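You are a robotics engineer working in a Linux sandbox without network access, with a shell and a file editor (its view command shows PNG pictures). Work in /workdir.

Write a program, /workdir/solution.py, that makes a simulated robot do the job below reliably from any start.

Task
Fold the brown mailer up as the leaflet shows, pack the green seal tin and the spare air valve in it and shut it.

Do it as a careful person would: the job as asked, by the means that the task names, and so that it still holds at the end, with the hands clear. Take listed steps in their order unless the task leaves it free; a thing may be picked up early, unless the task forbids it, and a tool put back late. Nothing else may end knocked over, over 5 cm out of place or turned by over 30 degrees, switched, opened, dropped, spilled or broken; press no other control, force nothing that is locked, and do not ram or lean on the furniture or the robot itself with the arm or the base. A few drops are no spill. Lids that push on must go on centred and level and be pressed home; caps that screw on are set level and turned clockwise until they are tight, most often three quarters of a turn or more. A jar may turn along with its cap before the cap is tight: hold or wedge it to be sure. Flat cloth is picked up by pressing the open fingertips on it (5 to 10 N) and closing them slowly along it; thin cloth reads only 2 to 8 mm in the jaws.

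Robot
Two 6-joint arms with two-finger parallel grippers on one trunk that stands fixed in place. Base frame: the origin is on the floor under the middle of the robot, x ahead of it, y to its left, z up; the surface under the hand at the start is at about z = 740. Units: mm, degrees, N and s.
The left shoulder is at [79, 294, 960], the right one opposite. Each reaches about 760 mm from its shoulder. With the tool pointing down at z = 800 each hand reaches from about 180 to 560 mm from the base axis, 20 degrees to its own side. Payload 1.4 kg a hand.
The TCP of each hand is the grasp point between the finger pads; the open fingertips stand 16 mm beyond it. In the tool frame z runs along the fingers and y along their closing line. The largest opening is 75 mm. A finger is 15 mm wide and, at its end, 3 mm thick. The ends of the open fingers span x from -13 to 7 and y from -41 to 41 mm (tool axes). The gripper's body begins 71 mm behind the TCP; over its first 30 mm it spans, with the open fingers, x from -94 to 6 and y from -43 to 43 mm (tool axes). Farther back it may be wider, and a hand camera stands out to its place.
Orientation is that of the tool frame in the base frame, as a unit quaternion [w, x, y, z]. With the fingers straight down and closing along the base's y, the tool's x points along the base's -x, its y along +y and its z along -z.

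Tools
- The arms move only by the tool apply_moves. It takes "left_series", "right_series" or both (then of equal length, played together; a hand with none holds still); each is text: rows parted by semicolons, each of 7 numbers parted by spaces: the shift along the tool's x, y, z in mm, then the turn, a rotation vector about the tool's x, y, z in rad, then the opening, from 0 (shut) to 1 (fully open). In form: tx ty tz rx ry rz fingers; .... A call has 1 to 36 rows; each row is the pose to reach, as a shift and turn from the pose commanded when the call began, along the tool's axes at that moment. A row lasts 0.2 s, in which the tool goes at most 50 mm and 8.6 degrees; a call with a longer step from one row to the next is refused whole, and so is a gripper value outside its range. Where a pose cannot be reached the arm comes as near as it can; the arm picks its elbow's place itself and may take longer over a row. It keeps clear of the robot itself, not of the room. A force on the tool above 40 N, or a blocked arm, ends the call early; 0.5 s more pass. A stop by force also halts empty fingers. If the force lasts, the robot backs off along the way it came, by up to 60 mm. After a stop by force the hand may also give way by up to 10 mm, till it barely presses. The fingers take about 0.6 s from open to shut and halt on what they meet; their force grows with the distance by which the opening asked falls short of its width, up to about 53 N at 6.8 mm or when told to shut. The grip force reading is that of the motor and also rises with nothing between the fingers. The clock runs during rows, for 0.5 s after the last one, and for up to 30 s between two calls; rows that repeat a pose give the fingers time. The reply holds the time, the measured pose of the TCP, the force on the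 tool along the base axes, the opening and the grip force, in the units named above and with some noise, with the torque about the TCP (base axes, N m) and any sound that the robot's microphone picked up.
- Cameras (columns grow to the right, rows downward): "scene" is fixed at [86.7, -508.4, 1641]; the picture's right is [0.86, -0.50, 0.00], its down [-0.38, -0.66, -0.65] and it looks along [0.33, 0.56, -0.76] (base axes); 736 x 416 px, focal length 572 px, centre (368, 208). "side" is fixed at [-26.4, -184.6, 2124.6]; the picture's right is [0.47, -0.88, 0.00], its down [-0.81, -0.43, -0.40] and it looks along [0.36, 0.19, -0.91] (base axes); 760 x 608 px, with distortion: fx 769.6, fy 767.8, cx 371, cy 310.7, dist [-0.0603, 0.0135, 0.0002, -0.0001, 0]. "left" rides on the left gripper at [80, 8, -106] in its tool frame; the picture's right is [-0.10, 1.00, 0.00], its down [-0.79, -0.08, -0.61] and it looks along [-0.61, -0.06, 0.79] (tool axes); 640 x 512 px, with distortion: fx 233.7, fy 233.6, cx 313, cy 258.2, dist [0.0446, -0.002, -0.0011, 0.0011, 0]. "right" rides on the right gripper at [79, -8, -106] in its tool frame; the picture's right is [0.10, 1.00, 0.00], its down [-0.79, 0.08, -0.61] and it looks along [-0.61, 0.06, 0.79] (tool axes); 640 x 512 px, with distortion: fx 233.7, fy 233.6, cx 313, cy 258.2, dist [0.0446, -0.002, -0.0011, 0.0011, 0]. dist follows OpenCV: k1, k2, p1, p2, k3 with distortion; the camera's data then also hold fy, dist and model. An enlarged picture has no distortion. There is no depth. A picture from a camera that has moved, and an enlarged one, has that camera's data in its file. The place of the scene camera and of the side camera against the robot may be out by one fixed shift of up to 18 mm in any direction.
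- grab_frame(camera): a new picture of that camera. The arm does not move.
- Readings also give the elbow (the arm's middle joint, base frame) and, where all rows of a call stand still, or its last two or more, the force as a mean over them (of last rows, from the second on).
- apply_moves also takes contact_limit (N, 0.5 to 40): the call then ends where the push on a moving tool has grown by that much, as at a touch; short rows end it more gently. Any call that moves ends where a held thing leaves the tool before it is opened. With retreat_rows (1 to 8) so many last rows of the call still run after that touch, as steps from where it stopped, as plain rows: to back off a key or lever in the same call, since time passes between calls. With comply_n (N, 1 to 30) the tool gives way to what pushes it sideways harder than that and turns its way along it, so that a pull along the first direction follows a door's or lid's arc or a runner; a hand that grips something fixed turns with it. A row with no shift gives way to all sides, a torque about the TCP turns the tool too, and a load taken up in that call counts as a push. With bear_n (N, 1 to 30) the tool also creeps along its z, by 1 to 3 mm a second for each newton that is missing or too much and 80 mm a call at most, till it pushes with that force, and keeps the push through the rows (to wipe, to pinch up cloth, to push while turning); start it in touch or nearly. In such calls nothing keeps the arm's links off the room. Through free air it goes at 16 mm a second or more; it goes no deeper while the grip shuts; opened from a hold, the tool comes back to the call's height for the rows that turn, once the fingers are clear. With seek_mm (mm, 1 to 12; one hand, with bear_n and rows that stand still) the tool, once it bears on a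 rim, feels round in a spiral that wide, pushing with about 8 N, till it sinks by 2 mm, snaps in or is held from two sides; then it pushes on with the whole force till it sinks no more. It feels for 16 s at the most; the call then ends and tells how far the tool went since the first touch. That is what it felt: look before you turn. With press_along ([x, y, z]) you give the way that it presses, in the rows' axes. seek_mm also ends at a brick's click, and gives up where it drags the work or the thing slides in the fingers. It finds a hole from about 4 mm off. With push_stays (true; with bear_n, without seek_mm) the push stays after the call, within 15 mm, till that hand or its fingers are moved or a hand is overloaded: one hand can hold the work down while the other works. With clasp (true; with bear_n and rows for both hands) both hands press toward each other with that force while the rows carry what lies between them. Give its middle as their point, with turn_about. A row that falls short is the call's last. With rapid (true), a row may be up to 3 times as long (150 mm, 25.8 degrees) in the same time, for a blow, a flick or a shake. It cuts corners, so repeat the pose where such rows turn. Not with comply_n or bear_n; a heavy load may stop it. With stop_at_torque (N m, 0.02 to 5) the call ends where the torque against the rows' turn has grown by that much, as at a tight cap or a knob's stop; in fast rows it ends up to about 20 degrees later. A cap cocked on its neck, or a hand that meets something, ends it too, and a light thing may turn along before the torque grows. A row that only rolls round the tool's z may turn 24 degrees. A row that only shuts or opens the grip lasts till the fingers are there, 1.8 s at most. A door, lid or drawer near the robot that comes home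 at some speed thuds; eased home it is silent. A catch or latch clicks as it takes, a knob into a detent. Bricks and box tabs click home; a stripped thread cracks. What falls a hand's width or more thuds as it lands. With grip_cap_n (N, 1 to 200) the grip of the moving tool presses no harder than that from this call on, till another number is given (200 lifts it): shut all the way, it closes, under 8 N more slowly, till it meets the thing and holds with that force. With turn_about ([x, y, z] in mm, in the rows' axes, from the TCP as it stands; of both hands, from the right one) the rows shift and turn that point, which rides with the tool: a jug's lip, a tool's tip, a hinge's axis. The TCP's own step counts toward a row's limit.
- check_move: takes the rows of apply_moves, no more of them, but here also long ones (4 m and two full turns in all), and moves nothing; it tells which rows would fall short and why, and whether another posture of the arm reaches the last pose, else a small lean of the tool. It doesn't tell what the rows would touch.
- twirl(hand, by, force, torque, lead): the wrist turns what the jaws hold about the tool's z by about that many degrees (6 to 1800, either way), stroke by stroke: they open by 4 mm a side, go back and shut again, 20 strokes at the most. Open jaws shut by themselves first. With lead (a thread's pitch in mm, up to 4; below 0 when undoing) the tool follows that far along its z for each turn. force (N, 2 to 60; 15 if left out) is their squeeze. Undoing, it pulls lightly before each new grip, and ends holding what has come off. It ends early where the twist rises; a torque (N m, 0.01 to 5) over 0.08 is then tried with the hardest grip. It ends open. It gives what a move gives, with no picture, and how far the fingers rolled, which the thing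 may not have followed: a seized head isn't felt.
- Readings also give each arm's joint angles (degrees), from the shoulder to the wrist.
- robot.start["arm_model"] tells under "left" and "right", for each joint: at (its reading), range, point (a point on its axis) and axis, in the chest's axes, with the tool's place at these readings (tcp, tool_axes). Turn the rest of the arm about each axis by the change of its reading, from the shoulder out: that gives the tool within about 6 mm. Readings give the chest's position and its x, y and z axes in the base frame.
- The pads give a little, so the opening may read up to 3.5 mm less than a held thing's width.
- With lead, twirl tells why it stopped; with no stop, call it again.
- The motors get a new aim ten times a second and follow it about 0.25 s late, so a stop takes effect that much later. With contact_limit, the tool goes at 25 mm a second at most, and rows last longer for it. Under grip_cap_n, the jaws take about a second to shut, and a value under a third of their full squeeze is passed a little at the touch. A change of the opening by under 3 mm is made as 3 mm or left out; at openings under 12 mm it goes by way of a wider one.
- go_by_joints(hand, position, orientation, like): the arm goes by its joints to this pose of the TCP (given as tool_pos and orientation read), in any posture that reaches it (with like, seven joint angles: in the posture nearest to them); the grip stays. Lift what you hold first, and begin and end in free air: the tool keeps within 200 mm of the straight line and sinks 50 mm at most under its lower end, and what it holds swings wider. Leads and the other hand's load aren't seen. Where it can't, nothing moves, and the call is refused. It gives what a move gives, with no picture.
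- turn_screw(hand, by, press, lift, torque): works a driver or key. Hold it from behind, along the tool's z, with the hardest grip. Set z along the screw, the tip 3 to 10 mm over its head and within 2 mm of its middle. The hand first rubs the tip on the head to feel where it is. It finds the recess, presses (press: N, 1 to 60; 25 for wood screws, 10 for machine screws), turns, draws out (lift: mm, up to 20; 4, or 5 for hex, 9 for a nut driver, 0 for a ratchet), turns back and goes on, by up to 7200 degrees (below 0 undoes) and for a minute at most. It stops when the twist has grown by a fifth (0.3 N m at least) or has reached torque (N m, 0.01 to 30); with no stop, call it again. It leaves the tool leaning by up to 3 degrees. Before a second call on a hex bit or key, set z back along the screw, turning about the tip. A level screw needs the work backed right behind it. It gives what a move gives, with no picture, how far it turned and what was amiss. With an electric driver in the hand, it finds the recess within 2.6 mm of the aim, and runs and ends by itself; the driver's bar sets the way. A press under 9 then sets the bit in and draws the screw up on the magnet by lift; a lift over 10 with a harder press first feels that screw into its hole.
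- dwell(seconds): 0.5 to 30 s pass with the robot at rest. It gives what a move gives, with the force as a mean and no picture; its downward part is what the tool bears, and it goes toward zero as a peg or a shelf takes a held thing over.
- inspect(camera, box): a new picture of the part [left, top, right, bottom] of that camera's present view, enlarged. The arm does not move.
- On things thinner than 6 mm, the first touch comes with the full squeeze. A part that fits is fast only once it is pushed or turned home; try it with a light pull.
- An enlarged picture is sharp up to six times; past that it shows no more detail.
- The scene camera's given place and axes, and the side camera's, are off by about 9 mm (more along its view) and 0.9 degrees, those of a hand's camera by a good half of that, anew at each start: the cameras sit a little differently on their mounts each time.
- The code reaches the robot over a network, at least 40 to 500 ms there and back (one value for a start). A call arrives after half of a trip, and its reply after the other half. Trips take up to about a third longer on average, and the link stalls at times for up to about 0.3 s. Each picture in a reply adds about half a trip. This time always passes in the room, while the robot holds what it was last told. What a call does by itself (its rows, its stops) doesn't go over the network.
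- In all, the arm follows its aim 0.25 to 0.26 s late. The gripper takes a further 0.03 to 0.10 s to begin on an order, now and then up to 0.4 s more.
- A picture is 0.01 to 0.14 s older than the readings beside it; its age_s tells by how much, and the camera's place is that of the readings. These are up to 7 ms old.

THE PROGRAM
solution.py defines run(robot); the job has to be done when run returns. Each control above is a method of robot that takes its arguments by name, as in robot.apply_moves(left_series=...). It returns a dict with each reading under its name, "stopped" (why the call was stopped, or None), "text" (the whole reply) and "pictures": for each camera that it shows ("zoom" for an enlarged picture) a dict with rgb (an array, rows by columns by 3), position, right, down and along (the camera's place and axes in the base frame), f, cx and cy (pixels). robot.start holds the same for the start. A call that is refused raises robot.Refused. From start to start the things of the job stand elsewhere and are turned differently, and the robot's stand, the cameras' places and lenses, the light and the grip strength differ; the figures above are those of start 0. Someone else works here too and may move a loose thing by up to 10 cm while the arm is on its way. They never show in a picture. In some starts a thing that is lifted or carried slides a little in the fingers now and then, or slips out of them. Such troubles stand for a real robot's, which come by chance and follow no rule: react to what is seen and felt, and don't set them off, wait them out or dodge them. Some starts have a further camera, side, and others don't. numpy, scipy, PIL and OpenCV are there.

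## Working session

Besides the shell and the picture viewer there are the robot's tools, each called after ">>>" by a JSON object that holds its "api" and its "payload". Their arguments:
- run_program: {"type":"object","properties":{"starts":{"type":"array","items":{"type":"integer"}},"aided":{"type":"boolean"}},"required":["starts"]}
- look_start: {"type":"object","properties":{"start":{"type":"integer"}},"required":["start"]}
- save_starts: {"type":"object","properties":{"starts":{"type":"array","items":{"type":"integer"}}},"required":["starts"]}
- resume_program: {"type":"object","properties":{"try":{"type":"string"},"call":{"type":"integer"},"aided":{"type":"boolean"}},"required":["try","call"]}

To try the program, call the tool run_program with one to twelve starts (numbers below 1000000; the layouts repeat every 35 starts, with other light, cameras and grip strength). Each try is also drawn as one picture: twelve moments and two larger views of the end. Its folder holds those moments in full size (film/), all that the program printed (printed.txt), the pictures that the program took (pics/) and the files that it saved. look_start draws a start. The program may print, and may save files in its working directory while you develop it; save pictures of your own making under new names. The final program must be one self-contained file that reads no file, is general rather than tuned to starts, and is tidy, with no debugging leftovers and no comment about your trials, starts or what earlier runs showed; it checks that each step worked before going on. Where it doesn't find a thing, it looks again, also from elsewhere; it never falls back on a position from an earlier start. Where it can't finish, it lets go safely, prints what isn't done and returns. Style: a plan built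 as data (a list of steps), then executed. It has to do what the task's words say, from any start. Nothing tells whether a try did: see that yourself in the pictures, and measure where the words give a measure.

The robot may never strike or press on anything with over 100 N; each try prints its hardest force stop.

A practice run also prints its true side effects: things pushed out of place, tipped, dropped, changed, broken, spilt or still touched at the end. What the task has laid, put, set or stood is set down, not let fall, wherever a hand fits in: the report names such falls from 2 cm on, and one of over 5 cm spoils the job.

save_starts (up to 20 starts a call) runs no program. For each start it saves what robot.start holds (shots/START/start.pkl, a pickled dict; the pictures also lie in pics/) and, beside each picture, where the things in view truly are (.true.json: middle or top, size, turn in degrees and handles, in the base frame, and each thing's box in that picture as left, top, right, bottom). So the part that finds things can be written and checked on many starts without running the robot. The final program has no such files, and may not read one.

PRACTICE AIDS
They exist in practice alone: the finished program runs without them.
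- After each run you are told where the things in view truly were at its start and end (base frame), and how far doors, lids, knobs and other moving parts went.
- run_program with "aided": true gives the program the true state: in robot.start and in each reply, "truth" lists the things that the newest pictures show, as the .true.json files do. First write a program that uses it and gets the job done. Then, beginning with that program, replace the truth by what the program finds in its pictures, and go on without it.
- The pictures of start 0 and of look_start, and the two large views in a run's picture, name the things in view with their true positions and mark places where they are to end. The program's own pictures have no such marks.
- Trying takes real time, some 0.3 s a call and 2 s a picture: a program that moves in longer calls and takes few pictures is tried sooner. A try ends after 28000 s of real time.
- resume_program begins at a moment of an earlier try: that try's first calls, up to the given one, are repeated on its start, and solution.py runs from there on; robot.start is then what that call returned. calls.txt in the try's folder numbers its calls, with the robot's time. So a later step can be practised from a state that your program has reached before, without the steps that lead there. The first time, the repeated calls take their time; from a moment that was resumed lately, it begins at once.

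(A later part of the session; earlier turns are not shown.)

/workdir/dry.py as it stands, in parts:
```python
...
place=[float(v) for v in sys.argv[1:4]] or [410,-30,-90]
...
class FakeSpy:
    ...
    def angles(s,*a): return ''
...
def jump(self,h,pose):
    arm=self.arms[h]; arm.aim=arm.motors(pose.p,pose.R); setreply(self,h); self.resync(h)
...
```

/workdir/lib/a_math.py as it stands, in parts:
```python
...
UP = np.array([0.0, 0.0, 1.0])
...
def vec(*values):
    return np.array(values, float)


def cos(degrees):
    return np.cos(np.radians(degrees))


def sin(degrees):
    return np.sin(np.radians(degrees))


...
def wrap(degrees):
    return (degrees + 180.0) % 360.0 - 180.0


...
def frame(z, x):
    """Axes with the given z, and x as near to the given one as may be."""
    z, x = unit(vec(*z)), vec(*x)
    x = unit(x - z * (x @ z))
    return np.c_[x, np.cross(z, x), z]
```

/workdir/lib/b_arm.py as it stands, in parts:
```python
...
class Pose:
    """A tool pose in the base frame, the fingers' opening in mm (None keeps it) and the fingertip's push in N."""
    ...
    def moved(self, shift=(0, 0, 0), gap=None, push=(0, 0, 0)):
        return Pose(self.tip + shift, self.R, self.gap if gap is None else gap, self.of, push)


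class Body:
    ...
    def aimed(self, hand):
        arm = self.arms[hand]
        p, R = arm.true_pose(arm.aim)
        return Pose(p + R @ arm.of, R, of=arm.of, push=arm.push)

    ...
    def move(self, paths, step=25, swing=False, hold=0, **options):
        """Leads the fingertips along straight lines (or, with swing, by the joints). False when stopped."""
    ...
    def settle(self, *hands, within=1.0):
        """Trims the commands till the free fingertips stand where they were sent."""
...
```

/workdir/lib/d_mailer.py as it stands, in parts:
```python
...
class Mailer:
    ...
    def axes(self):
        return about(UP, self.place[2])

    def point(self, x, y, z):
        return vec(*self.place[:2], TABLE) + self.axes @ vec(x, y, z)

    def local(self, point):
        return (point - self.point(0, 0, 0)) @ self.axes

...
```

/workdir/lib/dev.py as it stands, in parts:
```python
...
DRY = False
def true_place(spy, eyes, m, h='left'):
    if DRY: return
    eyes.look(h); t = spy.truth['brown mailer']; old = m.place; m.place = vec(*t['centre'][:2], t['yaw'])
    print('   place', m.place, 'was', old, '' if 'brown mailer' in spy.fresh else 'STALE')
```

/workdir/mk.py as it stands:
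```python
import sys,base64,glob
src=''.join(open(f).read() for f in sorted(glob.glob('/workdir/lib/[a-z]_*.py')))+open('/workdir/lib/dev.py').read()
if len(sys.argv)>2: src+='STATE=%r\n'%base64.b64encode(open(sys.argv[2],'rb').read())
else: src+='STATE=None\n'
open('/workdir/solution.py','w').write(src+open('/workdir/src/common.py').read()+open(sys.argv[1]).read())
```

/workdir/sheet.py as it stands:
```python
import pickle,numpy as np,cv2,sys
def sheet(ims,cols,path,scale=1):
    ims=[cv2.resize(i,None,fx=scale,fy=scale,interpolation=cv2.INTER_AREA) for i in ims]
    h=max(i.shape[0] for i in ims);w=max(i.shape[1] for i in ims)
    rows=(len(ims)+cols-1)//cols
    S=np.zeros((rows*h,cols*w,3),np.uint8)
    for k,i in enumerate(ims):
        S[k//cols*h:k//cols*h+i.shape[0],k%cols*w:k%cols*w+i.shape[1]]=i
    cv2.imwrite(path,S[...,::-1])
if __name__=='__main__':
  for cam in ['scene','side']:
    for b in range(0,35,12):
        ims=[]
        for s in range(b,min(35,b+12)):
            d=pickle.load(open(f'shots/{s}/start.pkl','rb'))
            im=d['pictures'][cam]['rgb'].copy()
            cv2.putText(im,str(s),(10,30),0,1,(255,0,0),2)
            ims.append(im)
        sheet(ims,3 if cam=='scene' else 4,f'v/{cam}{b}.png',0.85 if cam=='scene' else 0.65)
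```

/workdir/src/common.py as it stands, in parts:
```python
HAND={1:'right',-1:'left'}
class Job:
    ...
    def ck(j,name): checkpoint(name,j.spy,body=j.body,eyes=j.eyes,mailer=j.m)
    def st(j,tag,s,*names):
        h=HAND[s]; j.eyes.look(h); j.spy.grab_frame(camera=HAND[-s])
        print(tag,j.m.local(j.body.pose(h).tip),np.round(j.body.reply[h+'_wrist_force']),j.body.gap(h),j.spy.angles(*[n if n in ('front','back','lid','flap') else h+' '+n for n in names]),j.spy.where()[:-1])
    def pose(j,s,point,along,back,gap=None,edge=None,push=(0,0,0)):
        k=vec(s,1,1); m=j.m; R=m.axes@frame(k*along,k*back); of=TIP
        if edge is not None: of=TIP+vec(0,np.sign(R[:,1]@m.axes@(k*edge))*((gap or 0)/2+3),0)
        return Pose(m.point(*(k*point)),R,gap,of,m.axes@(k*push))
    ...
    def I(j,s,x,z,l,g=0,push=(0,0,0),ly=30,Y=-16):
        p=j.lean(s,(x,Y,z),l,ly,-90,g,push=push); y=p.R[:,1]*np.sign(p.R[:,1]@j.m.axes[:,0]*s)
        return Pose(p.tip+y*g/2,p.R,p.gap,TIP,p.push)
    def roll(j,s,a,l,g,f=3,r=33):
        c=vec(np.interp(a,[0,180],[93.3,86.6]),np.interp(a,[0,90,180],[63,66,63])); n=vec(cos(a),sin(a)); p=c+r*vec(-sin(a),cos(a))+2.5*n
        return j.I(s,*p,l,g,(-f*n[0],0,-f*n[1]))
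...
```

```bash
cd /workdir; for f in x19 x21 x22 x23 x16 x8 x9; do echo "--- $f"; cat src/$f.py; done; tail -30 runs/066_start17/calls.txt | cut -c1-150; cat runs/066_start17/printed.txt; ls runs/066_start17
```

```text
--- x19
def run(robot):
    j=Job(robot); b,m,spy=j.body,j.m,j.spy
    if DRY:
        m.angles.update(back=60,front=88); b.jump('right',j.grip(1,x=42,b=24,r=35))
    j.attach(1); j.carry(1,(440,-70,-90),30); true_place(spy,j.eyes,m); j.attach(1)
    j.ears(-1); j.carry(1,(440,-35,-90),20)
    j.leave(1,80); true_place(spy,j.eyes,m); j.take(-1,80); true_place(spy,j.eyes,m,'right'); j.attach(-1)
    j.ears(1); m.angles['back']=68; j.ck('ears'); j.raise_side(1); j.ck('flat')
    j.leave(-1,88); true_place(spy,j.eyes,m); j.st('free',-1,*N); w=spy.now('back') or 68; e=78
    b.move({'left':j.eargrip(-1,w,e,40,out=80)},step=35,swing=True); b.move({'left':j.eargrip(-1,w,e,40)},step=12); b.settle('left'); j.st('around',-1,*N)
    b.move({'left':j.eargrip(-1,w,e,0)},hold=3); j.ck('ear')
    b.move({'left':[j.eargrip(-1,w,e,f=5),j.eargrip(-1,92,88,f=8)]},step=3); m.angles['back']=90; j.st('erect',1,*N)
    j.finish_side(1); j.ck('locked')
--- x21
def rails(j,s,y,z,gap,f=0,x=97,l=56):
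    m=j.m; k=vec(s,1,1); R=m.axes@frame(k*vec(-sin(l),0,-cos(l)),(0,0,1))
    return Pose(m.point(s*x,y,z),R,gap,vec(-23,0,-5),(0,0,-f))
def run(robot):
    j=Job(robot); b,m,spy=j.body,j.m,j.spy; s=1; h='right'; I=lambda *a,**k: j.I(s,*a,**k); roll=lambda *a: j.roll(s,*a)
    for y,z,g,f in ((0,62,75,6),(-2,60,60,10),(1,57,45,12),(4,53,28,15)):
        b.move({'left':rails(j,-1,y,z,g,f)},step=2,hold=1); j.st(g,-1,*N)
    def go(tag,p,**k):
        b.move({h:p},**k); j.st(tag,s,*N)
    go(135,[roll(112,20,42),roll(135,14,35,2)],step=5)
    go(160,[roll(160,6,22,1)],step=4)
    go('a',[I(76,16,0,24,ly=20,Y=-8)],step=5); j.ck('a')
    for g in (19,15,11.5): go(g,[I(96-g,14,0,g,ly=20,Y=-8)],step=3,hold=3)
    go('open',[I(68,20,0,44,ly=20,Y=-8)],step=5,hold=3)
--- x22
def run(robot):
    j=Job(robot); b,m,spy=j.body,j.m,j.spy; s=1; h='right'; I=lambda *a,**k: j.I(s,*a,**k); roll=lambda *a: j.roll(s,*a)
    def go(tag,p,**k):
        for _ in range(2):
            if b.move({h:p},**k): break
        j.st(tag,s,*N); print('      grip',b.reply['right_grip_force'])
    true_place(spy,j.eyes,m); P=lambda z,f=0,g=0: I(90,z,0,g,(0,0,-f),ly=20,Y=-4)
    go('up',[I(80,28,0,22,ly=20,Y=-4)],step=3)
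    go('shut',[P(28)],step=3,hold=3); j.ck('shut')
    go('cap',[P(28)],step=3,hold=3,grip_cap_n=12)
    for z,f in ((26,10),(24,18),(20,24),(16,28)): go(f,[P(z,f)],step=2,hold=1)
    go('open',[I(72,22,0,36,ly=20,Y=-8)],step=5,hold=3,grip_cap_n=200)
--- x23
def J(j,s,x,z,gap,push=(0,0,0),y=-26,l=8):
    p=j.pose(s,(x,y,z),(sin(l),sin(3),-cos(l)),(1,0,0),gap,push=push); k=np.sign(p.R[:,1]@j.m.axes[:,1])
    return Pose(p.tip+p.R@vec(-8,-k*gap/2,0),p.R,gap,TIP,p.push)
def run(robot):
    j=Job(robot); b,m,spy=j.body,j.m,j.spy; s=1; h='right'
    if DRY: m.angles.update({'back':92,'front':83,'right outer':85,'right top':60,'right inner':72}); b.jump(h,j.I(s,88,90,0,0,ly=20,Y=-8))
    else: b.reply=robot.start; b.resync(h); b.arms[h].opening=0; spy.calls=224
    def go(tag,p,**k):
        for _ in range(2):
            if b.move({h:p},**k): break
        j.st(tag,s,*N)
    true_place(spy,j.eyes,m)
    b.move({h:J(j,s,55,95,42)},step=20,swing=True); b.move({h:J(j,s,55,60,42)},step=10); b.settle(h); j.ck('J')
    go('arc',[J(j,s,55,40,42),J(j,s,64,28,42,(1,0,-1)),J(j,s,76,21,42,(2,0,0))],step=4)
    go('front',[J(j,s,76,21,23,(2,1,0))],step=3,hold=2)
    go('push',[J(j,s,85,20,23,(5,1,0))],step=3,hold=2); spy.inspect(camera='left',box=[215,90,335,186])
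    go('push',[J(j,s,85,20,23,(8,1,0))],step=3,hold=2)
    go('drag',[J(j,s,85,16,23,(8,1,-6))],step=3,hold=2); spy.inspect(camera='left',box=[215,90,335,186])
    go('off',[J(j,s,70,20,40)],step=4,hold=2); spy.inspect(camera='left',box=[215,90,335,186])
--- x16
def run(robot):
    j=Job(robot); b,m,spy=j.body,j.m,j.spy; P,H='left','right'
    hold=lambda z,f=0,n=0,y=92,t=52: m.pose((15,y,z),(-.25,-sin(t),-cos(t)),(1,0,0),0,of=vec(-1,3,16),push=(0,-n,-f))
    tip=lambda y,z,u=0,n=0,f=0,x=25,t=0: m.pose((x,y,z),(-sin(t),sin(u)*cos(t),-cos(u)*cos(t)),(1,0,0),0,of=vec(-1,-3,16),push=(0,n,-f))
    arc=lambda a,r=164.3,u=-3,n=0,rad=0,t=0,f=0: tip(51.5-r*cos(a),-2+r*sin(a),u,n+rad*cos(a)+f*sin(a),rad*sin(a)-f*cos(a),t=t)
    sw=lambda a,f=3: arc(a,np.interp(a,[90,135],[85,66]),np.interp(a,[60,90,135],[52,35,8]),f=f,t=15)
    if DRY: b.jump(P,sw(90)); b.jump(H,hold(3))
    b.move({P:[sw(k) for k in np.linspace(90,133,4)]},step=15); spy.dwell(seconds=10); j.st('over',-1,'back')
    b.move({P:[sw(k,0) for k in np.linspace(130,70,4)]+[tip(-100,120,20)]},step=20)
    b.move({P:tip(-250,150,0),H:[hold(25),hold(150,y=130,t=20)]},step=25); j.st('standing',-1,'back')
    th=spy.now('back') or 86
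    def grip(th,e,r=33,gap=None,f=0,x=45,b=28):
        up=vec(0,-cos(e),sin(e)); c=vec(x,51.5-103*cos(th),1.5+103*sin(th))
        return m.pose(c+r*up,-up*cos(b)-vec(sin(b),0,0),(1,0,0),gap,push=(0,0,-f))
    b.move({H:[grip(th,th,100,50),grip(th,th,33,50)]},step=20); b.settle(H)
    b.move({H:grip(th,th,33,0)},hold=3)
    b.move({H:[grip(k,90-4*k/th) for k in np.linspace(th,0,7)[1:]],P:j.park(-1)},step=15); j.st('down',1,'back','front'); m.angles.update(back=84,front=90)
    true_place(spy,j.eyes,m); j.attach(1); j.carry(1,(445,-70,-90)); j.body.move({P:j.pose(-1,(200,-100,130),(-.3,0,-1),(1,-1,0),0)},step=35,swing=True)
    true_place(spy,j.eyes,m); j.attach(1); j.ck('turned')
    j.ears(-1); j.carry(1,(445,-20,-90),20)
    j.leave(1,58); true_place(spy,j.eyes,m); j.st('free',-1,'front','back'); j.take(-1,58); true_place(spy,j.eyes,m,'right'); j.attach(-1)
    j.ears(1); j.ck('ears'); j.erect(1); j.ck('ready'); j.side(1)
--- x8
def run(robot):
    spy, body, eyes, m = begin(robot)
    P,H='left','right'
    def st(tag,h=P):
        eyes.look(h); print(tag, m.local(body.pose(P).tip), np.round(body.reply[P+'_wrist_force']), round(body.reply[H+'_wrist_force'][2]), spy.angles('back','lid','front','right outer','right back ear'), spy.where())
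    hold=lambda z,f=0,n=0,y=92,t=52: m.pose((15,y,z),(-.25,-sin(t),-cos(t)),(1,0,0),0,of=vec(-1,3,16),push=(0,-n,-f))
    tip=lambda y,z,u=0,n=0,f=0,x=25,t=0: m.pose((x,y,z),(-sin(t),sin(u)*cos(t),-cos(u)*cos(t)),(1,0,0),0,of=vec(-1,-3,16),push=(0,n,-f))
    body.move({P:tip(-119,60),H:hold(50)},step=40,swing=True)
    body.move({H:[hold(14),hold(3,4)]},step=6)
    body.move({H:hold(3,16,2)},step=3); print('holder',m.local(body.pose(H).tip))
    for k in range(4):
        body.move({P:[tip(-119,10,-3),tip(-119,-2,-3,0,2)]},step=6)
        z=m.local(body.pose(P).tip)[2]
        arc=lambda a,r=164.3,u=-3,n=0,rad=0,t=0,f=0: tip(51.5-r*cos(a),z+r*sin(a),u,n+rad*cos(a)+f*sin(a),rad*sin(a)-f*cos(a),t=t)
        body.move({P:[tip(-113,z-2,-3,3,4),tip(-113,z-3,-3,8,6)]},step=3); st('pre')
        body.move({P:[arc(2,n=8)]},step=3)
        body.move({P:[arc(10,u=3,rad=8),arc(20,u=14,rad=7.5),arc(32,u=26,rad=7)]},step=6); st(32)
        body.move({P:[arc(16,u=10,rad=4),arc(12,180)]},step=12); st('rest')
        if DRY or spy.now('back')>2: break
    else: return
    body.move({P:[tip(-119,8),tip(-119,z+1.5)]},step=8)
    body.move({P:[tip(-110,z+1.5,0,4),arc(6,163,10,4),arc(14,156,30,3)]},step=5); st('2nd')
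    for a,r,u,t in ((28,135,48,10),(45,105,55,15),(65,88,52,15),(90,85,35,15)):
        body.move({P:arc(a,r,u,f=2,t=t)},step=12); st(a)
    checkpoint('s90', spy, body=body, eyes=eyes, mailer=m)
    sw=lambda a,f=3: arc(a,np.interp(a,[90,135],[85,66]),np.interp(a,[60,90,135],[52,35,8]),f=f,t=15)
    for a,wait in ((130,0),(130,0),(130,0),(130,5),(130,20),(130,0),(140,0)):
        body.move({P:[sw(k) for k in np.linspace(90,a,4)]},step=15)
        if wait: spy.dwell(seconds=wait)
        eyes.look(P); top=spy.angles('back','right outer')
        body.move({P:[sw(k,0) for k in np.linspace(a,50,4)]},step=20); eyes.look(P); print(a,wait,top,'->',spy.now('back'),round(spy.clock))
    spy.dwell(seconds=15); st('later')
--- x9
def run(robot):
    spy, body, eyes, m = begin(robot)
    P,H='left','right'
    def st(tag,h=H):
        eyes.look(h); print(tag, m.local(body.pose(h).tip), np.round(body.reply[h+'_wrist_force']), body.gap(h), spy.angles('back','lid','front','right front ear'), spy.where())
    hold=lambda z,f=0,n=0,y=92,t=52: m.pose((15,y,z),(-.25,-sin(t),-cos(t)),(1,0,0),0,of=vec(-1,3,16),push=(0,-n,-f))
    tip=lambda y,z,u=0,n=0,f=0,x=25,t=0: m.pose((x,y,z),(-sin(t),sin(u)*cos(t),-cos(u)*cos(t)),(1,0,0),0,of=vec(-1,-3,16),push=(0,n,-f))
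    arc=lambda a,r=164.3,u=-3,n=0,rad=0,t=0,f=0: tip(51.5-r*cos(a),-2+r*sin(a),u,n+rad*cos(a)+f*sin(a),rad*sin(a)-f*cos(a),t=t)
    sw=lambda a,f=3: arc(a,np.interp(a,[90,135],[85,66]),np.interp(a,[60,90,135],[52,35,8]),f=f,t=15)
    body.move({P:[sw(k) for k in np.linspace(90,130,4)]},step=15); spy.dwell(seconds=8)
    body.move({P:[sw(k,0) for k in np.linspace(130,70,4)]+[tip(-100,120,20)]},step=20)
    body.move({P:tip(-250,150,0),H:[hold(25),hold(150,y=130,t=20)]},step=25); st('standing',P)
    th=spy.now('back') or 86
    def grip(th,e,r=33,gap=None,f=0,x=42,b=24):
        up=vec(0,-cos(e),sin(e)); c=vec(x,51.5-103*cos(th),1.5+103*sin(th))
        return m.pose(c+r*up,-up*cos(b)-vec(sin(b),0,0),(1,0,0),gap,push=(0,0,-f))
    body.move({H:[grip(th,th,100,40).moved((0,0,0)),grip(th,th,33,40)]},step=20); body.settle(H); st('around')
    body.move({H:grip(th,th,33,0)},hold=3); st('pinched')
    body.move({H:[grip(k,90-4*k/th) for k in np.linspace(th,0,7)[1:]]},step=15); st('down')
    body.move({H:[grip(0,e,f=4) for e in (100,112)]},step=10); st(112)
    body.move({H:[grip(0,e,f=4) for e in (124,138)]},step=10); st(138)
    spy.dwell(seconds=8); st('held')
    body.move({H:[grip(0,e,f=2) for e in (120,100,86)]},step=15); st('back')
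    checkpoint('walls', spy, body=body, eyes=eyes, mailer=m)
    body.move({H:grip(0,86,gap=40)},hold=2); st('open'); st('open',P)
184 321.4 s grab_frame
185 321.8 s grab_frame
186 323.6 s apply_moves
187 323.9 s grab_frame
188 324.3 s grab_frame
189 324.8 s grab_frame
190 327.4 s apply_moves
191 327.7 s grab_frame
192 328.2 s grab_frame
193 329.9 s apply_moves
194 330.2 s grab_frame
195 330.6 s grab_frame
196 332.4 s apply_moves
197 332.7 s grab_frame
198 333.1 s grab_frame
199 334.8 s apply_moves
200 335.1 s grab_frame
201 335.5 s grab_frame
202 337.1 s apply_moves
203 337.5 s grab_frame
204 337.9 s grab_frame
205 339.5 s apply_moves
206 339.8 s grab_frame
207 340.4 s grab_frame
208 341.9 s apply_moves
209 342.2 s grab_frame
210 342.7 s grab_frame
211 345.5 s apply_moves
212 345.8 s grab_frame
213 346.2 s grab_frame
   place [440. -38. -89.] was [436. -36. -90.] 
up [88.8 -6.4 26.7] [ 2.  3. -5.] 22.2 RO=89 RT=81 RI=82 back=91 RFE=89 front=83 [445.0, -40.0, 743.0] -86.
      grip 0.4
shut [92.  -8.2 27.6] [-0. -0. -1.] 8.6 RO=90 RT=70 RI=110 back=91 RBE=90 RFE=90 front=84 [445.0, -39.0, 743.0] -87.
      grip 60.0
CHECKPOINT shut call 195
cap [92.1 -8.4 27.4] [1. 1. 1.] 9.0 RO=90 RT=70 RI=110 back=91 RBE=90 RFE=90 front=84 [445.0, -39.0, 743.0] -87.
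      grip 14.4
10 [93.2 -9.7 20.8] [-3. -0. 19.] 9.0 RO=90 RT=72 RI=108 back=91 RBE=90 RFE=90 front=84 [445.0, -39.0, 741.0] -87.
      grip 14.5
   HEAR 202 heard: click
18 [ 94.  -11.1  11.6] [-2. -1. 20.] 9.6 RO=90 RT=82 RI=98 back=91 RBE=90 RFE=90 front=88 [445.0, -39.0, 741.0] -87.
      grip 12.9
24 [ 95.9 -13.8   1.6] [ 1.  1. 19.] 9.4 RO=90 RT=83 RI=98 back=91 RBE=90 RFE=90 front=88 [445.0, -39.0, 741.0] -87.
      grip 12.7
28 [ 97.1 -16.9  -4.1] [ 2.  1. 27.] 9.2 RO=90 RT=83 RI=98 back=91 RBE=90 RFE=90 front=88 [445.0, -39.0, 741.0] -87.
      grip 10.5
open [ 95.2 -16.6  18.5] [ 6.  3. -2.] 35.6 RO=90 RT=82 RI=97 back=91 RBE=90 RFE=89 front=88 [444.0, -39.0, 742.0] -88.
      grip 0.1
calls.txt
ck_shut.pkl
film
film.png
pics
printed.txt
solution.py
```

View /workdir/runs/066_start17/film.png

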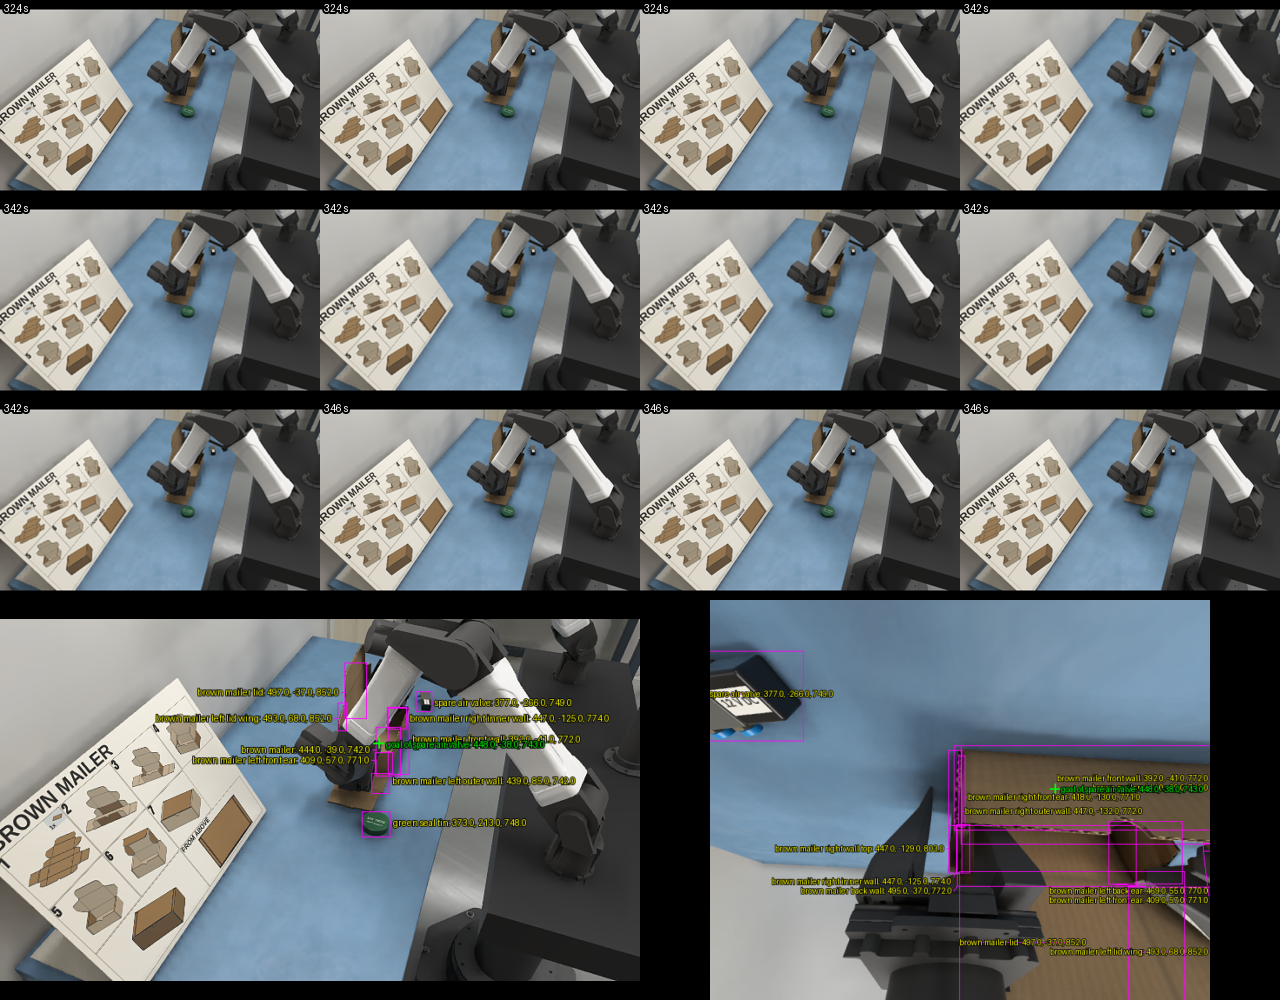

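```bash
cd /workdir; cat dry.py clear.py sh.py; ls runs/066_start17/pics | tail -8
```

```text
# development: plays solution.py kinematically and reports tight clearances.  usage: dry.py [x y yaw]
import sys,pickle,inspect
from clear import *
G={'__name__':'sol'}; exec(compile(open('/workdir/solution.py').read(),'solution.py','exec'),G); globals().update({k:v for k,v in G.items() if k[0]!='_'})
place=[float(v) for v in sys.argv[1:4]] or [410,-30,-90]
class Fake:
    start=pickle.load(open('/workdir/shots/5/start.pkl','rb')); Refused=Exception
class FakeSpy:
    truth={'brown mailer':None}; calls=0; fresh=set(); clock=0
    def angles(s,*a): return ''
    def where(s): return ''
    def now(s,n): return 0
    def __getattr__(s,n): return lambda **k: BODY.reply
def setreply(b,h):
    arm=b.arms[h]; p,R=arm.forward(arm.aim); x,y,z,w=Rotation.from_matrix(R).as_quat()
    b.reply[h+'_tool_pos']=p; b.reply[h+'_orientation']=[w,x,y,z]; b.reply[h+'_finger_gap']=75*arm.opening; b.reply['stopped']=None
def flatcloud(arm,q,opening):
    c=cloud(arm,*arm.true_pose(q),5*round(15*opening)); return np.concatenate(list(c.values())),np.concatenate([[k]*len(v) for k,v in c.items()])
from plan import PC
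TREE={n:cKDTree(v) for n,v in PC.items()}
def panel_gap(P,skip=()):
    best=(1e9,None,None)
    for name,(R,p) in M.frames().items():
        if name is None or name in skip: continue
        L=(P-p)@R; d=TREE[name].query(L,distance_upper_bound=30)[0]-1.5; i=d.argmin()
        if d[i]<best[0]: best=(d[i],name,i)
    return best
def play(self,sent,options):
    n=len(next(iter(sent.values()))); worst={}
    def note(k,v,lim,txt):
        if v<lim and v<worst.get(k,(1e9,))[0]: worst[k]=(v,txt)
    still={h:flatcloud(a,a.aim,a.opening) for h,a in self.arms.items() if h not in sent}
    for i in sorted(set(range(n-1,-1,-2))):
        C=dict(still)
        for h,row in sent.items():
            _,op,q,lead,push=row[i]; C[h]=P,K=flatcloud(self.arms[h],q,op)
            sl=np.minimum(q-JOINT_LOW,JOINT_HIGH-q); note(h[0]+'J',sl.min(),3,f'J{sl.argmin()+1} row {i}/{n}')
            m=K!='finger'; j=P[m,2].argmin(); note(h[0]+'table',P[m,2][j]-TABLE,12,K[m][j]); note(h[0]+'tipz',P[~m,2].min()-TABLE,-3,'')
            low=(P[:,2]<930)&(K!='fore')
            if low.any(): note(h[0]+'trunk',P[low,0].min()-150,15,'')
            if i==n-1:
                d,name,j=panel_gap(P[m]); note(h[0]+'panel',d,6,f'{K[m][j]}-{name}')
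            if M.angles['back']>45 and M.angles['lid']<10:
                d,name,j=panel_gap(P,[k for k in PANELS if k not in ('lid','flap','left wing','right wing')]); note(h[0]+'lid',d,8,f'{K[j]}-{name} row {i}')
        d,j=cKDTree(C['left'][0]).query(C['right'][0],distance_upper_bound=60); k=d.argmin()
        if d[k]<60: note('hands',d[k],25,f"{C['left'][1][j[k]]}-{C['right'][1][k]} row {i}/{n}")
    for h,row in sent.items():
        arm=self.arms[h]; arm.command,arm.opening,arm.aim,arm.lead,arm.push=row[-1]; setreply(self,h)
    ROWS[0]+=n+3
    if worst:
        fr=[f for f in inspect.stack() if f.filename=='solution.py' and f.function not in ('move','settle')]
        print('  DRY',fr[0].function,fr[0].lineno,'; '.join(f'{k} {v:.0f} {t}' for k,(v,t) in worst.items()))
    return True
ROWS=[0]
Body.play=play; Body.rows=G['_rows']; Eyes.look=lambda s,h:None
def jump(self,h,pose):
    arm=self.arms[h]; arm.aim=arm.motors(pose.p,pose.R); setreply(self,h); self.resync(h)
Body.jump=jump
def begin(robot):
    global BODY,M
    BODY=b=Body(robot); b.reply=dict(b.reply); b.robot=FakeSpy(); M=Mailer(*place)
    for h,s in (('left',1),('right',-1)): b.arms[h].opening=0; b.jump(h,Pose(vec(320,s*330,880),DOWNW(),0))
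    return b.robot,b,Eyes(b),M
G['begin']=begin; G['checkpoint']=lambda *a,**k:None; G['print']=lambda *a,**k:None; G['DRY']=True
G['run'](Fake()); print('dry time',ROWS[0]*0.2)
# development: point-cloud model of a hand and wrist, for clearances
import numpy as np
from scipy.spatial import cKDTree
def _box(x0,x1,y0,y1,z0,z1,s=6):
    g=np.meshgrid(*[np.linspace(a,b,max(2,int(abs(b-a)/s)+1)) for a,b in ((x0,x1),(y0,y1),(z0,z1))],indexing='ij')
    P=np.stack(g,-1); m=np.ones(P.shape[:3],bool); m[1:-1,1:-1,1:-1]=False; return P[m]
def _cyl(a,b,r,s=7):
    a,b=np.array(a,float),np.array(b,float); z=(b-a)/np.linalg.norm(b-a); x=np.cross(z,[.3,.5,.8]); x/=np.linalg.norm(x); y=np.cross(z,x)
    t=np.linspace(0,2*np.pi,int(6.3*r/s),endpoint=False); ring=np.cos(t)[:,None]*x+np.sin(t)[:,None]*y
    return np.concatenate([a+f*(b-a)+r*ring for f in np.linspace(0,1,int(np.linalg.norm(b-a)/s)+2)]+[c+k*r*ring for c in (a,b) for k in (.3,.65)])
def finger(gap,side):
    P=[]
    for z in np.arange(16,-49,-2.5):
        x0=np.interp(-z,[-16,-14,-3,16,32,41,45],[-8,-10,-20,-40,-60,-80,-100]); th=np.interp(-z,[-16,11,29,48],[3,6.4,14,21])
        for x in np.linspace(x0,7,max(3,int((7-x0)/4))):
            P+= [(x,side*gap/2,z),(x,side*(gap/2+th*np.interp(x,[x0,min(x0+25,-1)],[.5 if z<0 else 1,1])),z)]
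    return np.array(P)
def parts(hand,gap):
    cy=8 if hand=='left' else -8
    w=35+gap/2
    return {'finger':np.r_[finger(gap,1),finger(gap,-1)],'carriage':_box(-100,7,-w,w,-48,-60),'body':_box(-100,6,-43,43,-60,-85),
      'motor':_cyl((-44,0,-85),(-44,0,-195),29),'camera':np.r_[_box(64,96,cy-16,cy+16,-106,-138),_cyl((0,cy,-80),(70,cy,-122),6)]}
_cache={}
def cloud(arm,p,R,gap):
    key=(arm.hand,round(gap))
    if key not in _cache: _cache[key]=parts(arm.hand,gap)
    out={k:p+v@R.T for k,v in _cache[key].items()}
    q=arm.solve(p,R); pts,_=arm.chain(q)
    o=np.array([np.cos(np.radians(q[0])),np.sin(np.radians(q[0])),0]); ac=np.array([-o[1],o[0],0])
    lean=np.radians(q[1]+q[2]+q[3]); x=o*np.cos(lean)-np.array([0,0,1])*np.sin(lean)
    out['j5']=_cyl(pts[3]-30*x,pts[3]-85*x,30); out['j4']=_cyl(pts[2]-35*ac,pts[2]+35*ac,32); out['fore']=_cyl(pts[1],pts[2],33,12)
    return out
def nearest(A,B):
    best=(1e9,)
    for ka,a in A.items():
        t=cKDTree(a)
        for kb,b in B.items():
            if np.linalg.norm(a.mean(0)-b.mean(0))>350: continue
            d=t.query(b,distance_upper_bound=min(best[0],200))[0].min()
            if d<best[0]: best=(d,ka,kb)
    return best
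# usage: sh.py run cols scale name1 name2 ...
import sys,cv2,glob
from sheet import sheet
run,cols,scale=sys.argv[1],int(sys.argv[2]),float(sys.argv[3]); ims=[]
run=glob.glob(f'runs/{run}*')[0]
for n in sys.argv[4:]:
    f=sorted(glob.glob(f'{run}/pics/{n}*.png')+glob.glob(f'{run}/{n}*.png'))[0]; im=cv2.imread(f)[...,::-1].copy(); cv2.putText(im,n,(8,28),0,.9,(255,0,0),2); ims.append(im)
sheet(ims,cols,'v/s.png',scale)
254_right.json
254_right.png
255_left.json
255_left.png
257_right.json
257_right.png
258_left.json
258_left.png
```

```bash
cd /workdir; cat >> src/common.py <<'EOF'
def rails(j,s,y,z,gap,f=0,x=97,l=56):
    m=j.m; k=vec(s,1,1); R=m.axes@frame(k*vec(-sin(l),0,-cos(l)),(0,0,1))
    return Pose(m.point(s*x,y,z),R,gap,vec(-23,0,-5),(0,0,-f))
def attach2(j,s):
    p=j.body.pose(HAND[s]); j.m.held=HAND[s],j.m.local(p.tip),j.m.axes.T@p.R
def follow2(j):
    m=j.m; h,c,R=m.held; p=j.body.pose(h); a,b=R[:,1],p.R[:,1]
    m.place[2]=wrap(np.degrees(np.arctan2(b[1],b[0])-np.arctan2(a[1],a[0]))); m.place[:2]=(p.tip-m.axes@c)[:2]
def carry2(j,goal,lift=25,press=8):
    b,m=j.body,j.m; h,c,R=m.held; follow2(j); a=m.place.copy(); goal=vec(*goal)
    def at(f,lift):
        m.place=a+f*(goal-a); return Pose(m.point(*c)+lift*UP,m.axes@R)
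    b.move({h:[at(0,lift)]+[at(f,lift) for f in (.5,1)]+[at(1,6),at(1,0).moved(push=(0,0,-press))]},step=20); follow2(j)
EOF
cat > src/x24.py <<'EOF'
def run(robot):
    j=Job(robot); b,m,spy=j.body,j.m,j.spy; s=1; h='right'; I=lambda *a,**k: j.I(s,*a,**k)
    P=lambda s,z,f=0,g=0: j.I(s,90-g/2,z,0,g,(0,0,-f),ly=20,Y=-4)
    if DRY: m.angles.update({'back':90,'front':88,'right outer':90,'right top':90,'right inner':90,'left front ear':80,'left back ear':80}); b.jump(h,P(1,28)); b.jump('left',rails(j,-1,4,53,28))
    else:
        b.move({h:P(1,28)},step=3,hold=3,grip_cap_n=12); b.move({h:[P(1,26,10),P(1,24,18)]},step=2,hold=1); j.st('click',1,*N)
    b.move({h:P(1,28,0,30)},step=5,hold=2,grip_cap_n=200); b.move({h:P(1,36,0,30)},step=5); b.settle(h); b.move({h:P(1,36)},hold=3,grip_cap_n=25); b.move({h:P(1,36,6)},step=5)
    b.move({'left':[rails(j,-1,4,53,28,0),rails(j,-1,0,75,34,x=110),rails(j,-1,-20,110,34,x=160)]},step=10); true_place(spy,j.eyes,m); attach2(j,1); j.st('off',-1,*N); j.st('off',1,*N)
    b.move({'left':j.pose(-1,(200,-60,130),(-.3,0,-1),(1,-1,0),0)},step=30,swing=True)
    carry2(j,(440,-125,-90)); true_place(spy,j.eyes,m); attach2(j,1); j.ck('one')
    s=-1; h,o='left','right'; held=b.aimed(o); roll=lambda *a: j.roll(s,*a)
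    up=lambda a,l,g,f=1.5,r=92: I(93.3+r*cos(a)+4*sin(a),1.5+r*sin(a)-4*cos(a),l,g,push=(-f*sin(a),0,f*cos(a)))
    b.move({h:I(250,70,52),o:held.moved((0,0,45))},step=30,swing=True)
    b.move({h:[I(240,14,52),I(183,13,52)]},step=12); j.st('under',s,*N)
    b.move({h:up(15,52,0,1),o:held},step=8); j.st('down',s,*N)
    for p in (up(30,52,0),up(50,52,10),up(70,50,25),up(88,48,40)):
        b.move({h:p},step=10); j.st('up',s,*N)
EOF
python3 mk.py src/x24.py runs/066_start17/ck_shut.pkl && python3 dry.py 440 -38 -90
```

```text
  DRY run 758 rlid -1 body-right wing row 0; rpanel -1 body-right wing
  DRY run 758 rpanel -1 carriage-lid; rlid -1 finger-lid row 1
  DRY run 758 rlid -1 finger-lid row 1; rpanel -1 carriage-lid
  DRY run 758 rpanel -1 carriage-lid; rlid -1 finger-lid row 1
  DRY run 759 lJ 1 J6 row 0/11; llid -1 carriage-left wing row 2
  DRY carry2 751 rlid -1 body-flap row 5; rpanel -1 carriage-lid
  DRY run 764 rlid -1 body-right wing row 0; rpanel -0 body-flap
  DRY run 766 rlid -1 finger-lid row 5; rpanel -1 carriage-lid
dry time 27.0
```

```bash
cd /workdir; python3 - <<'EOF'
s=open('src/x24.py').read()
s=s.replace("b.move({h:P(1,36,0,30)},step=5); b.settle(h); b.move({h:P(1,36)},hold=3,grip_cap_n=25); b.move({h:P(1,36,6)},step=5)","H=lambda g,f=0: j.I(1,90-g/2,36,0,g,(0,0,-f),ly=32,Y=-16); b.move({h:H(30)},step=5); b.settle(h); b.move({h:H(0)},hold=3,grip_cap_n=25); b.move({h:H(0,6)},step=5)")
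s=s.replace("rails(j,-1,0,75,34,x=110),rails(j,-1,-20,110,34,x=160)","rails(j,-1,-4,66,28,x=112),rails(j,-1,-20,100,28,x=160)")
open('src/x24.py','w').write(s)
EOF
python3 mk.py src/x24.py runs/066_start17/ck_shut.pkl && python3 dry.py 440 -38 -90
```

```text
  DRY run 758 rlid -1 body-right wing row 0; rpanel -1 body-right wing
  DRY run 758 rlid -1 carriage-lid row 0
  DRY run 759 lJ 1 J6 row 0/11; llid 1 carriage-left wing row 0
dry time 27.200000000000003
```

>>> {"api": "resume_program", "payload": {"try": "066_start17", "call": 195, "aided": true}}

```text
start 17: the program ran to its end; ended at 380 s after 40 calls; force stops 0; side effects: parcel right side is still touched; parcel right inner is still touched; parcel left inner is still touched; picture: runs/067_start17/film.png
truly, at the start (base frame, mm): brown mailer middle [478.0, 32.0, 741.0], turned -171.0 degrees; green seal tin middle [373.0, 213.0, 748.0], turned -3.0 degrees; brown mailer inside top [479.0, 28.0, 743.0], turned -171.0 degrees; spare air valve middle [382.0, -257.0, 749.0], turned 108.0 degrees; brown mailer right front ear middle [355.0, 95.0, 741.0], turned to -0.0 degrees (shut 90.0, open 0.0); brown mailer right lid wing middle [400.0, -144.0, 741.0], turned to 0.0 degrees (shut 90.0, open 0.0); brown mailer right back ear middle [379.0, -64.0, 741.0], turned to 0.0 degrees (shut 90.0, open 0.0); brown mailer front wall middle [466.0, 113.0, 741.0], turned to 0.0 degrees (shut 90.0, open 0.0); brown mailer right inner wall middle [290.0, 3.0, 741.0], turned to -0.0 degrees (shut 90.0, open 0.0); brown mailer right wall top middle [322.0, 8.0, 741.0], turned to -0.0 degrees (shut 90.0, open 0.0); brown mailer right outer wall middle [356.0, 13.0, 741.0], turned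 to -0.0 degrees (shut 90.0, open 0.0); brown mailer lid middle [503.0, -128.0, 741.0], turned to -0.0 degrees (shut 90.0, open 0.0); brown mailer back wall middle [491.0, -49.0, 741.0], turned to -0.0 degrees (shut 90.0, open 0.0); brown mailer tuck flap middle [515.0, -204.0, 741.0], turned to -0.0 degrees (shut 90.0, open 0.0); brown mailer left front ear middle [577.0, 129.0, 741.0], turned to -0.0 degrees (shut 90.0, open 0.0); brown mailer left outer wall middle [601.0, 51.0, 741.0], turned to -0.0 degrees (shut 90.0, open 0.0)
truly, at the end (base frame, mm): brown mailer middle [426.0, -130.0, 741.0], turned -89.0 degrees; green seal tin middle [373.0, 213.0, 748.0], turned -3.0 degrees; spare air valve middle [377.0, -266.0, 749.0], turned 105.0 degrees; brown mailer right front ear middle [396.0, -220.0, 772.0], turned to 90.0 degrees (shut 90.0, open 0.0); brown mailer right wall top middle [427.0, -219.0, 803.0], turned to 86.3 degrees (shut 90.0, open 0.0); brown mailer left inner wall middle [425.0, -29.0, 836.0], turned to 6.3 degrees (shut 90.0, open 0.0); brown mailer right inner wall middle [427.0, -216.0, 773.0], turned to 94.1 degrees (shut 90.0, open 0.0); brown mailer right outer wall middle [427.0, -223.0, 772.0], turned to 90.4 degrees (shut 90.0, open 0.0); brown mailer left wall top middle [425.0, -22.0, 804.0], turned to 20.7 degrees (shut 90.0, open 0.0); brown mailer right back ear middle [457.0, -219.0, 772.0], turned to 90.0 degrees (shut 90.0, open 0.0); brown mailer left outer wall middle [425.0, -29.0, 771.0], turned to 75.8 degrees (shut 90.0, open 0.0); brown mailer left front ear middle [394.0, -39.0, 772.0], turned to 87.2 degrees (shut 90.0, open 0.0); brown mailer left lid wing middle [482.0, -25.0, 852.0], turned to 1.2 degrees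 (shut 90.0, open 0.0); brown mailer left back ear middle [455.0, -38.0, 772.0], turned to 87.7 degrees (shut 90.0, open 0.0); brown mailer front wall middle [372.0, -130.0, 772.0], turned to 85.5 degrees (shut 90.0, open 0.0); brown mailer right lid wing middle [485.0, -233.0, 852.0], turned to 0.2 degrees (shut 90.0, open 0.0)
truly, parts that move: brown mailer right front ear turns from 90 (shut) to 0 (open) degrees: -0 at the start, -0 to 90 on the way, 90 at the end; brown mailer right lid wing turns from 90 (shut) to 0 (open) degrees: 0 at the start, 0 to 0.2 on the way, 0.2 at the end; brown mailer right back ear turns from 90 (shut) to 0 (open) degrees: 0 at the start, 0 to 90 on the way, 90 at the end; brown mailer front wall turns from 90 (shut) to 0 (open) degrees: 0 at the start, 0 to 88.6 on the way, 85.5 at the end; brown mailer right inner wall turns from 90 (shut) to 0 (open) degrees: -0 at the start, -0 to 110.6 on the way, 94.1 at the end; brown mailer right wall top turns from 90 (shut) to 0 (open) degrees: -0 at the start, -0 to 86.3 on the way, 86.3 at the end; brown mailer right outer wall turns from 90 (shut) to 0 (open) degrees: -0 at the start, -0 to 90.4 on the way, 90.4 at the end; brown mailer lid turns from 90 (shut) to 0 (open) degrees: -0 at the start, -8.4 to -0 on the way, -1.2 at the end
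   HEAR 197 heard: click
click [ 94.  -11.5  10.5] [-0. -1. 18.] 9.4 RO=90 RT=84 RI=97 back=91 RBE=90 RFE=90 front=88 [445.0, -39.0, 741.0] -87.
   place [444. -39. -88.] was [440. -38. -89.] 
off [-160.9  -21.7   99.6] [ 2. -1. -4.] 27.6 LO=1 LT=1 back=91? LBE=76 LFE=70 front=88 [444.0, -39.0, 741.0] -88.
off [ 90.2 -23.4  35.2] [ 1. -0. 11.] 9.0 RO=90 RT=84 RI=97 back=91? RBE=90 RFE=90 front=88 [444.0, -39.0, 741.0] -88.
   place [ 427. -124.  -89.] was [ 424.1 -125.7  -88.1] 
CHECKPOINT one call 216
under [-186.   -13.    12.1] [-3.  6.  4.] 0.0 LO=5 LT=4 LI=4 back=91 LBE=76 LFE=70 front=89 [430.0, -139.0, 778.0] -89.
down [-185.6  -13.6   21.5] [-2.  0. -2.] 0.0 LO=13 LT=10 LI=9 back=90 LBE=76 LFE=70 front=89 [425.0, -130.0, 741.0] -89.
up [-176.1  -14.1   45.6] [ 2.  2. -7.] 0.0 LO=15 LT=21 LI=14 back=90 LBE=77 LFE=71 front=88 [426.0, -130.0, 742.0] -89.
up [-158.7  -13.3   67.8] [-1.  3. -4.] 9.0 LO=34 LT=27 LI=10 back=90? LBE=80 LFE=77 front=85 [426.0, -130.0, 741.0] -89.
up [-133.8  -13.    84. ] [ 0.  1. -5.] 24.8 LO=59 LT=21 LI=7 back=90? LBE=86 LFE=84 front=85 [426.0, -130.0, 741.0] -89.
up [-111.6  -14.6   83.7] [-5.  4.  1.] 39.6 LO=76 LT=21 LI=6 back=90? LBE=88 LFE=87 front=86 [426.0, -130.0, 741.0] -89.
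```

```bash
cd /workdir; cat > src/x25.py <<'EOF'
def run(robot):
    j=Job(robot); b,m,spy=j.body,j.m,j.spy; I=lambda *a,**k: j.I(s,*a,**k)
    P=lambda s,z,f=0,g=0: j.I(s,90-g/2,z,0,g,(0,0,-f),ly=28,Y=-6)
    if DRY: m.angles.update({'back':90,'front':88,'right outer':90,'right top':90,'right inner':90,'left front ear':80,'left back ear':80}); b.jump('right',j.I(1,90,36,0,0,ly=32,Y=-16)); attach2(j,1)
    s=-1; h,o='left','right'; held=b.aimed(o); roll=lambda *a: j.roll(s,*a)
    def go(tag,p,**k):
        for _ in range(2):
            if b.move({h:p},**k): break
        j.st(tag,s,*N)
    up=lambda a,l,g,f=1.5,r=92: I(93.3+r*cos(a)+4*sin(a),1.5+r*sin(a)-4*cos(a),l,g,push=(-f*sin(a),0,f*cos(a)))
    b.move({h:I(250,70,52),o:held.moved((0,0,45))},step=30,swing=True)
    b.move({h:[I(240,14,52),I(183,13,52)]},step=12)
    b.move({h:up(15,52,0,1),o:held},step=8)
    go('up',[up(30,52,0),up(50,52,10),up(70,50,25),up(88,48,40)],step=10); follow2(j); m.angles[h+' outer']=90
    go('flat',[roll(20,46,40),roll(45,42,42),roll(70,32,44),roll(95,24,44)],step=7); m.angles[h+' top']=90; follow2(j)
    go(135,[roll(112,20,42),roll(135,14,35,2)],step=5)
    go(160,[roll(160,6,22,1)],step=4); m.angles[h+' inner']=90
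    go('in',[P(s,28,0,22)],step=3)
    go('shut',[P(s,28)],step=3,hold=3,grip_cap_n=200)
    go('cap',[P(s,28)],step=3,hold=3,grip_cap_n=12)
    for z,f in ((26,10),(24,18)): go(f,[P(s,z,f)],step=2,hold=1)
    go('open',[P(s,28,0,30)],step=5,hold=3,grip_cap_n=200)
    b.move({o:j.I(1,75,36,0,30,ly=32,Y=-16)},hold=2,grip_cap_n=200)
    b.move({h:b.aimed(h).moved(m.axes@vec(0,-35,70)),o:b.aimed(o).moved(m.axes@vec(0,-35,70))},step=15)
    b.move({HAND[k]:j.pose(k,(190,-80,150),(-.3,0,-1),(1,-1,0),0) for k in (1,-1)},step=30,swing=True); true_place(spy,j.eyes,m); j.st('free',1,*N); j.st('free',-1,*N); j.ck('box')
EOF
python3 mk.py src/x25.py runs/067_start17/ck_one.pkl && python3 dry.py 427 -125 -90
```

```text
  DRY go 759 llid 8 carriage-flap row 6; lpanel -1 carriage-left inner
  DRY go 759 llid -1 finger-left wing row 4; lpanel -0 carriage-lid
  DRY go 759 llid -1 carriage-lid row 1; lpanel -1 carriage-lid
  DRY go 759 llid -1 carriage-lid row 1; lpanel -1 carriage-lid
  DRY go 759 llid -1 carriage-left wing row 1; lpanel -1 carriage-lid
  DRY go 759 llid -1 carriage-lid row 0; lpanel -1 carriage-left wing
  DRY go 759 llid -1 carriage-lid row 4; lpanel -1 carriage-lid
dry time 29.6
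```

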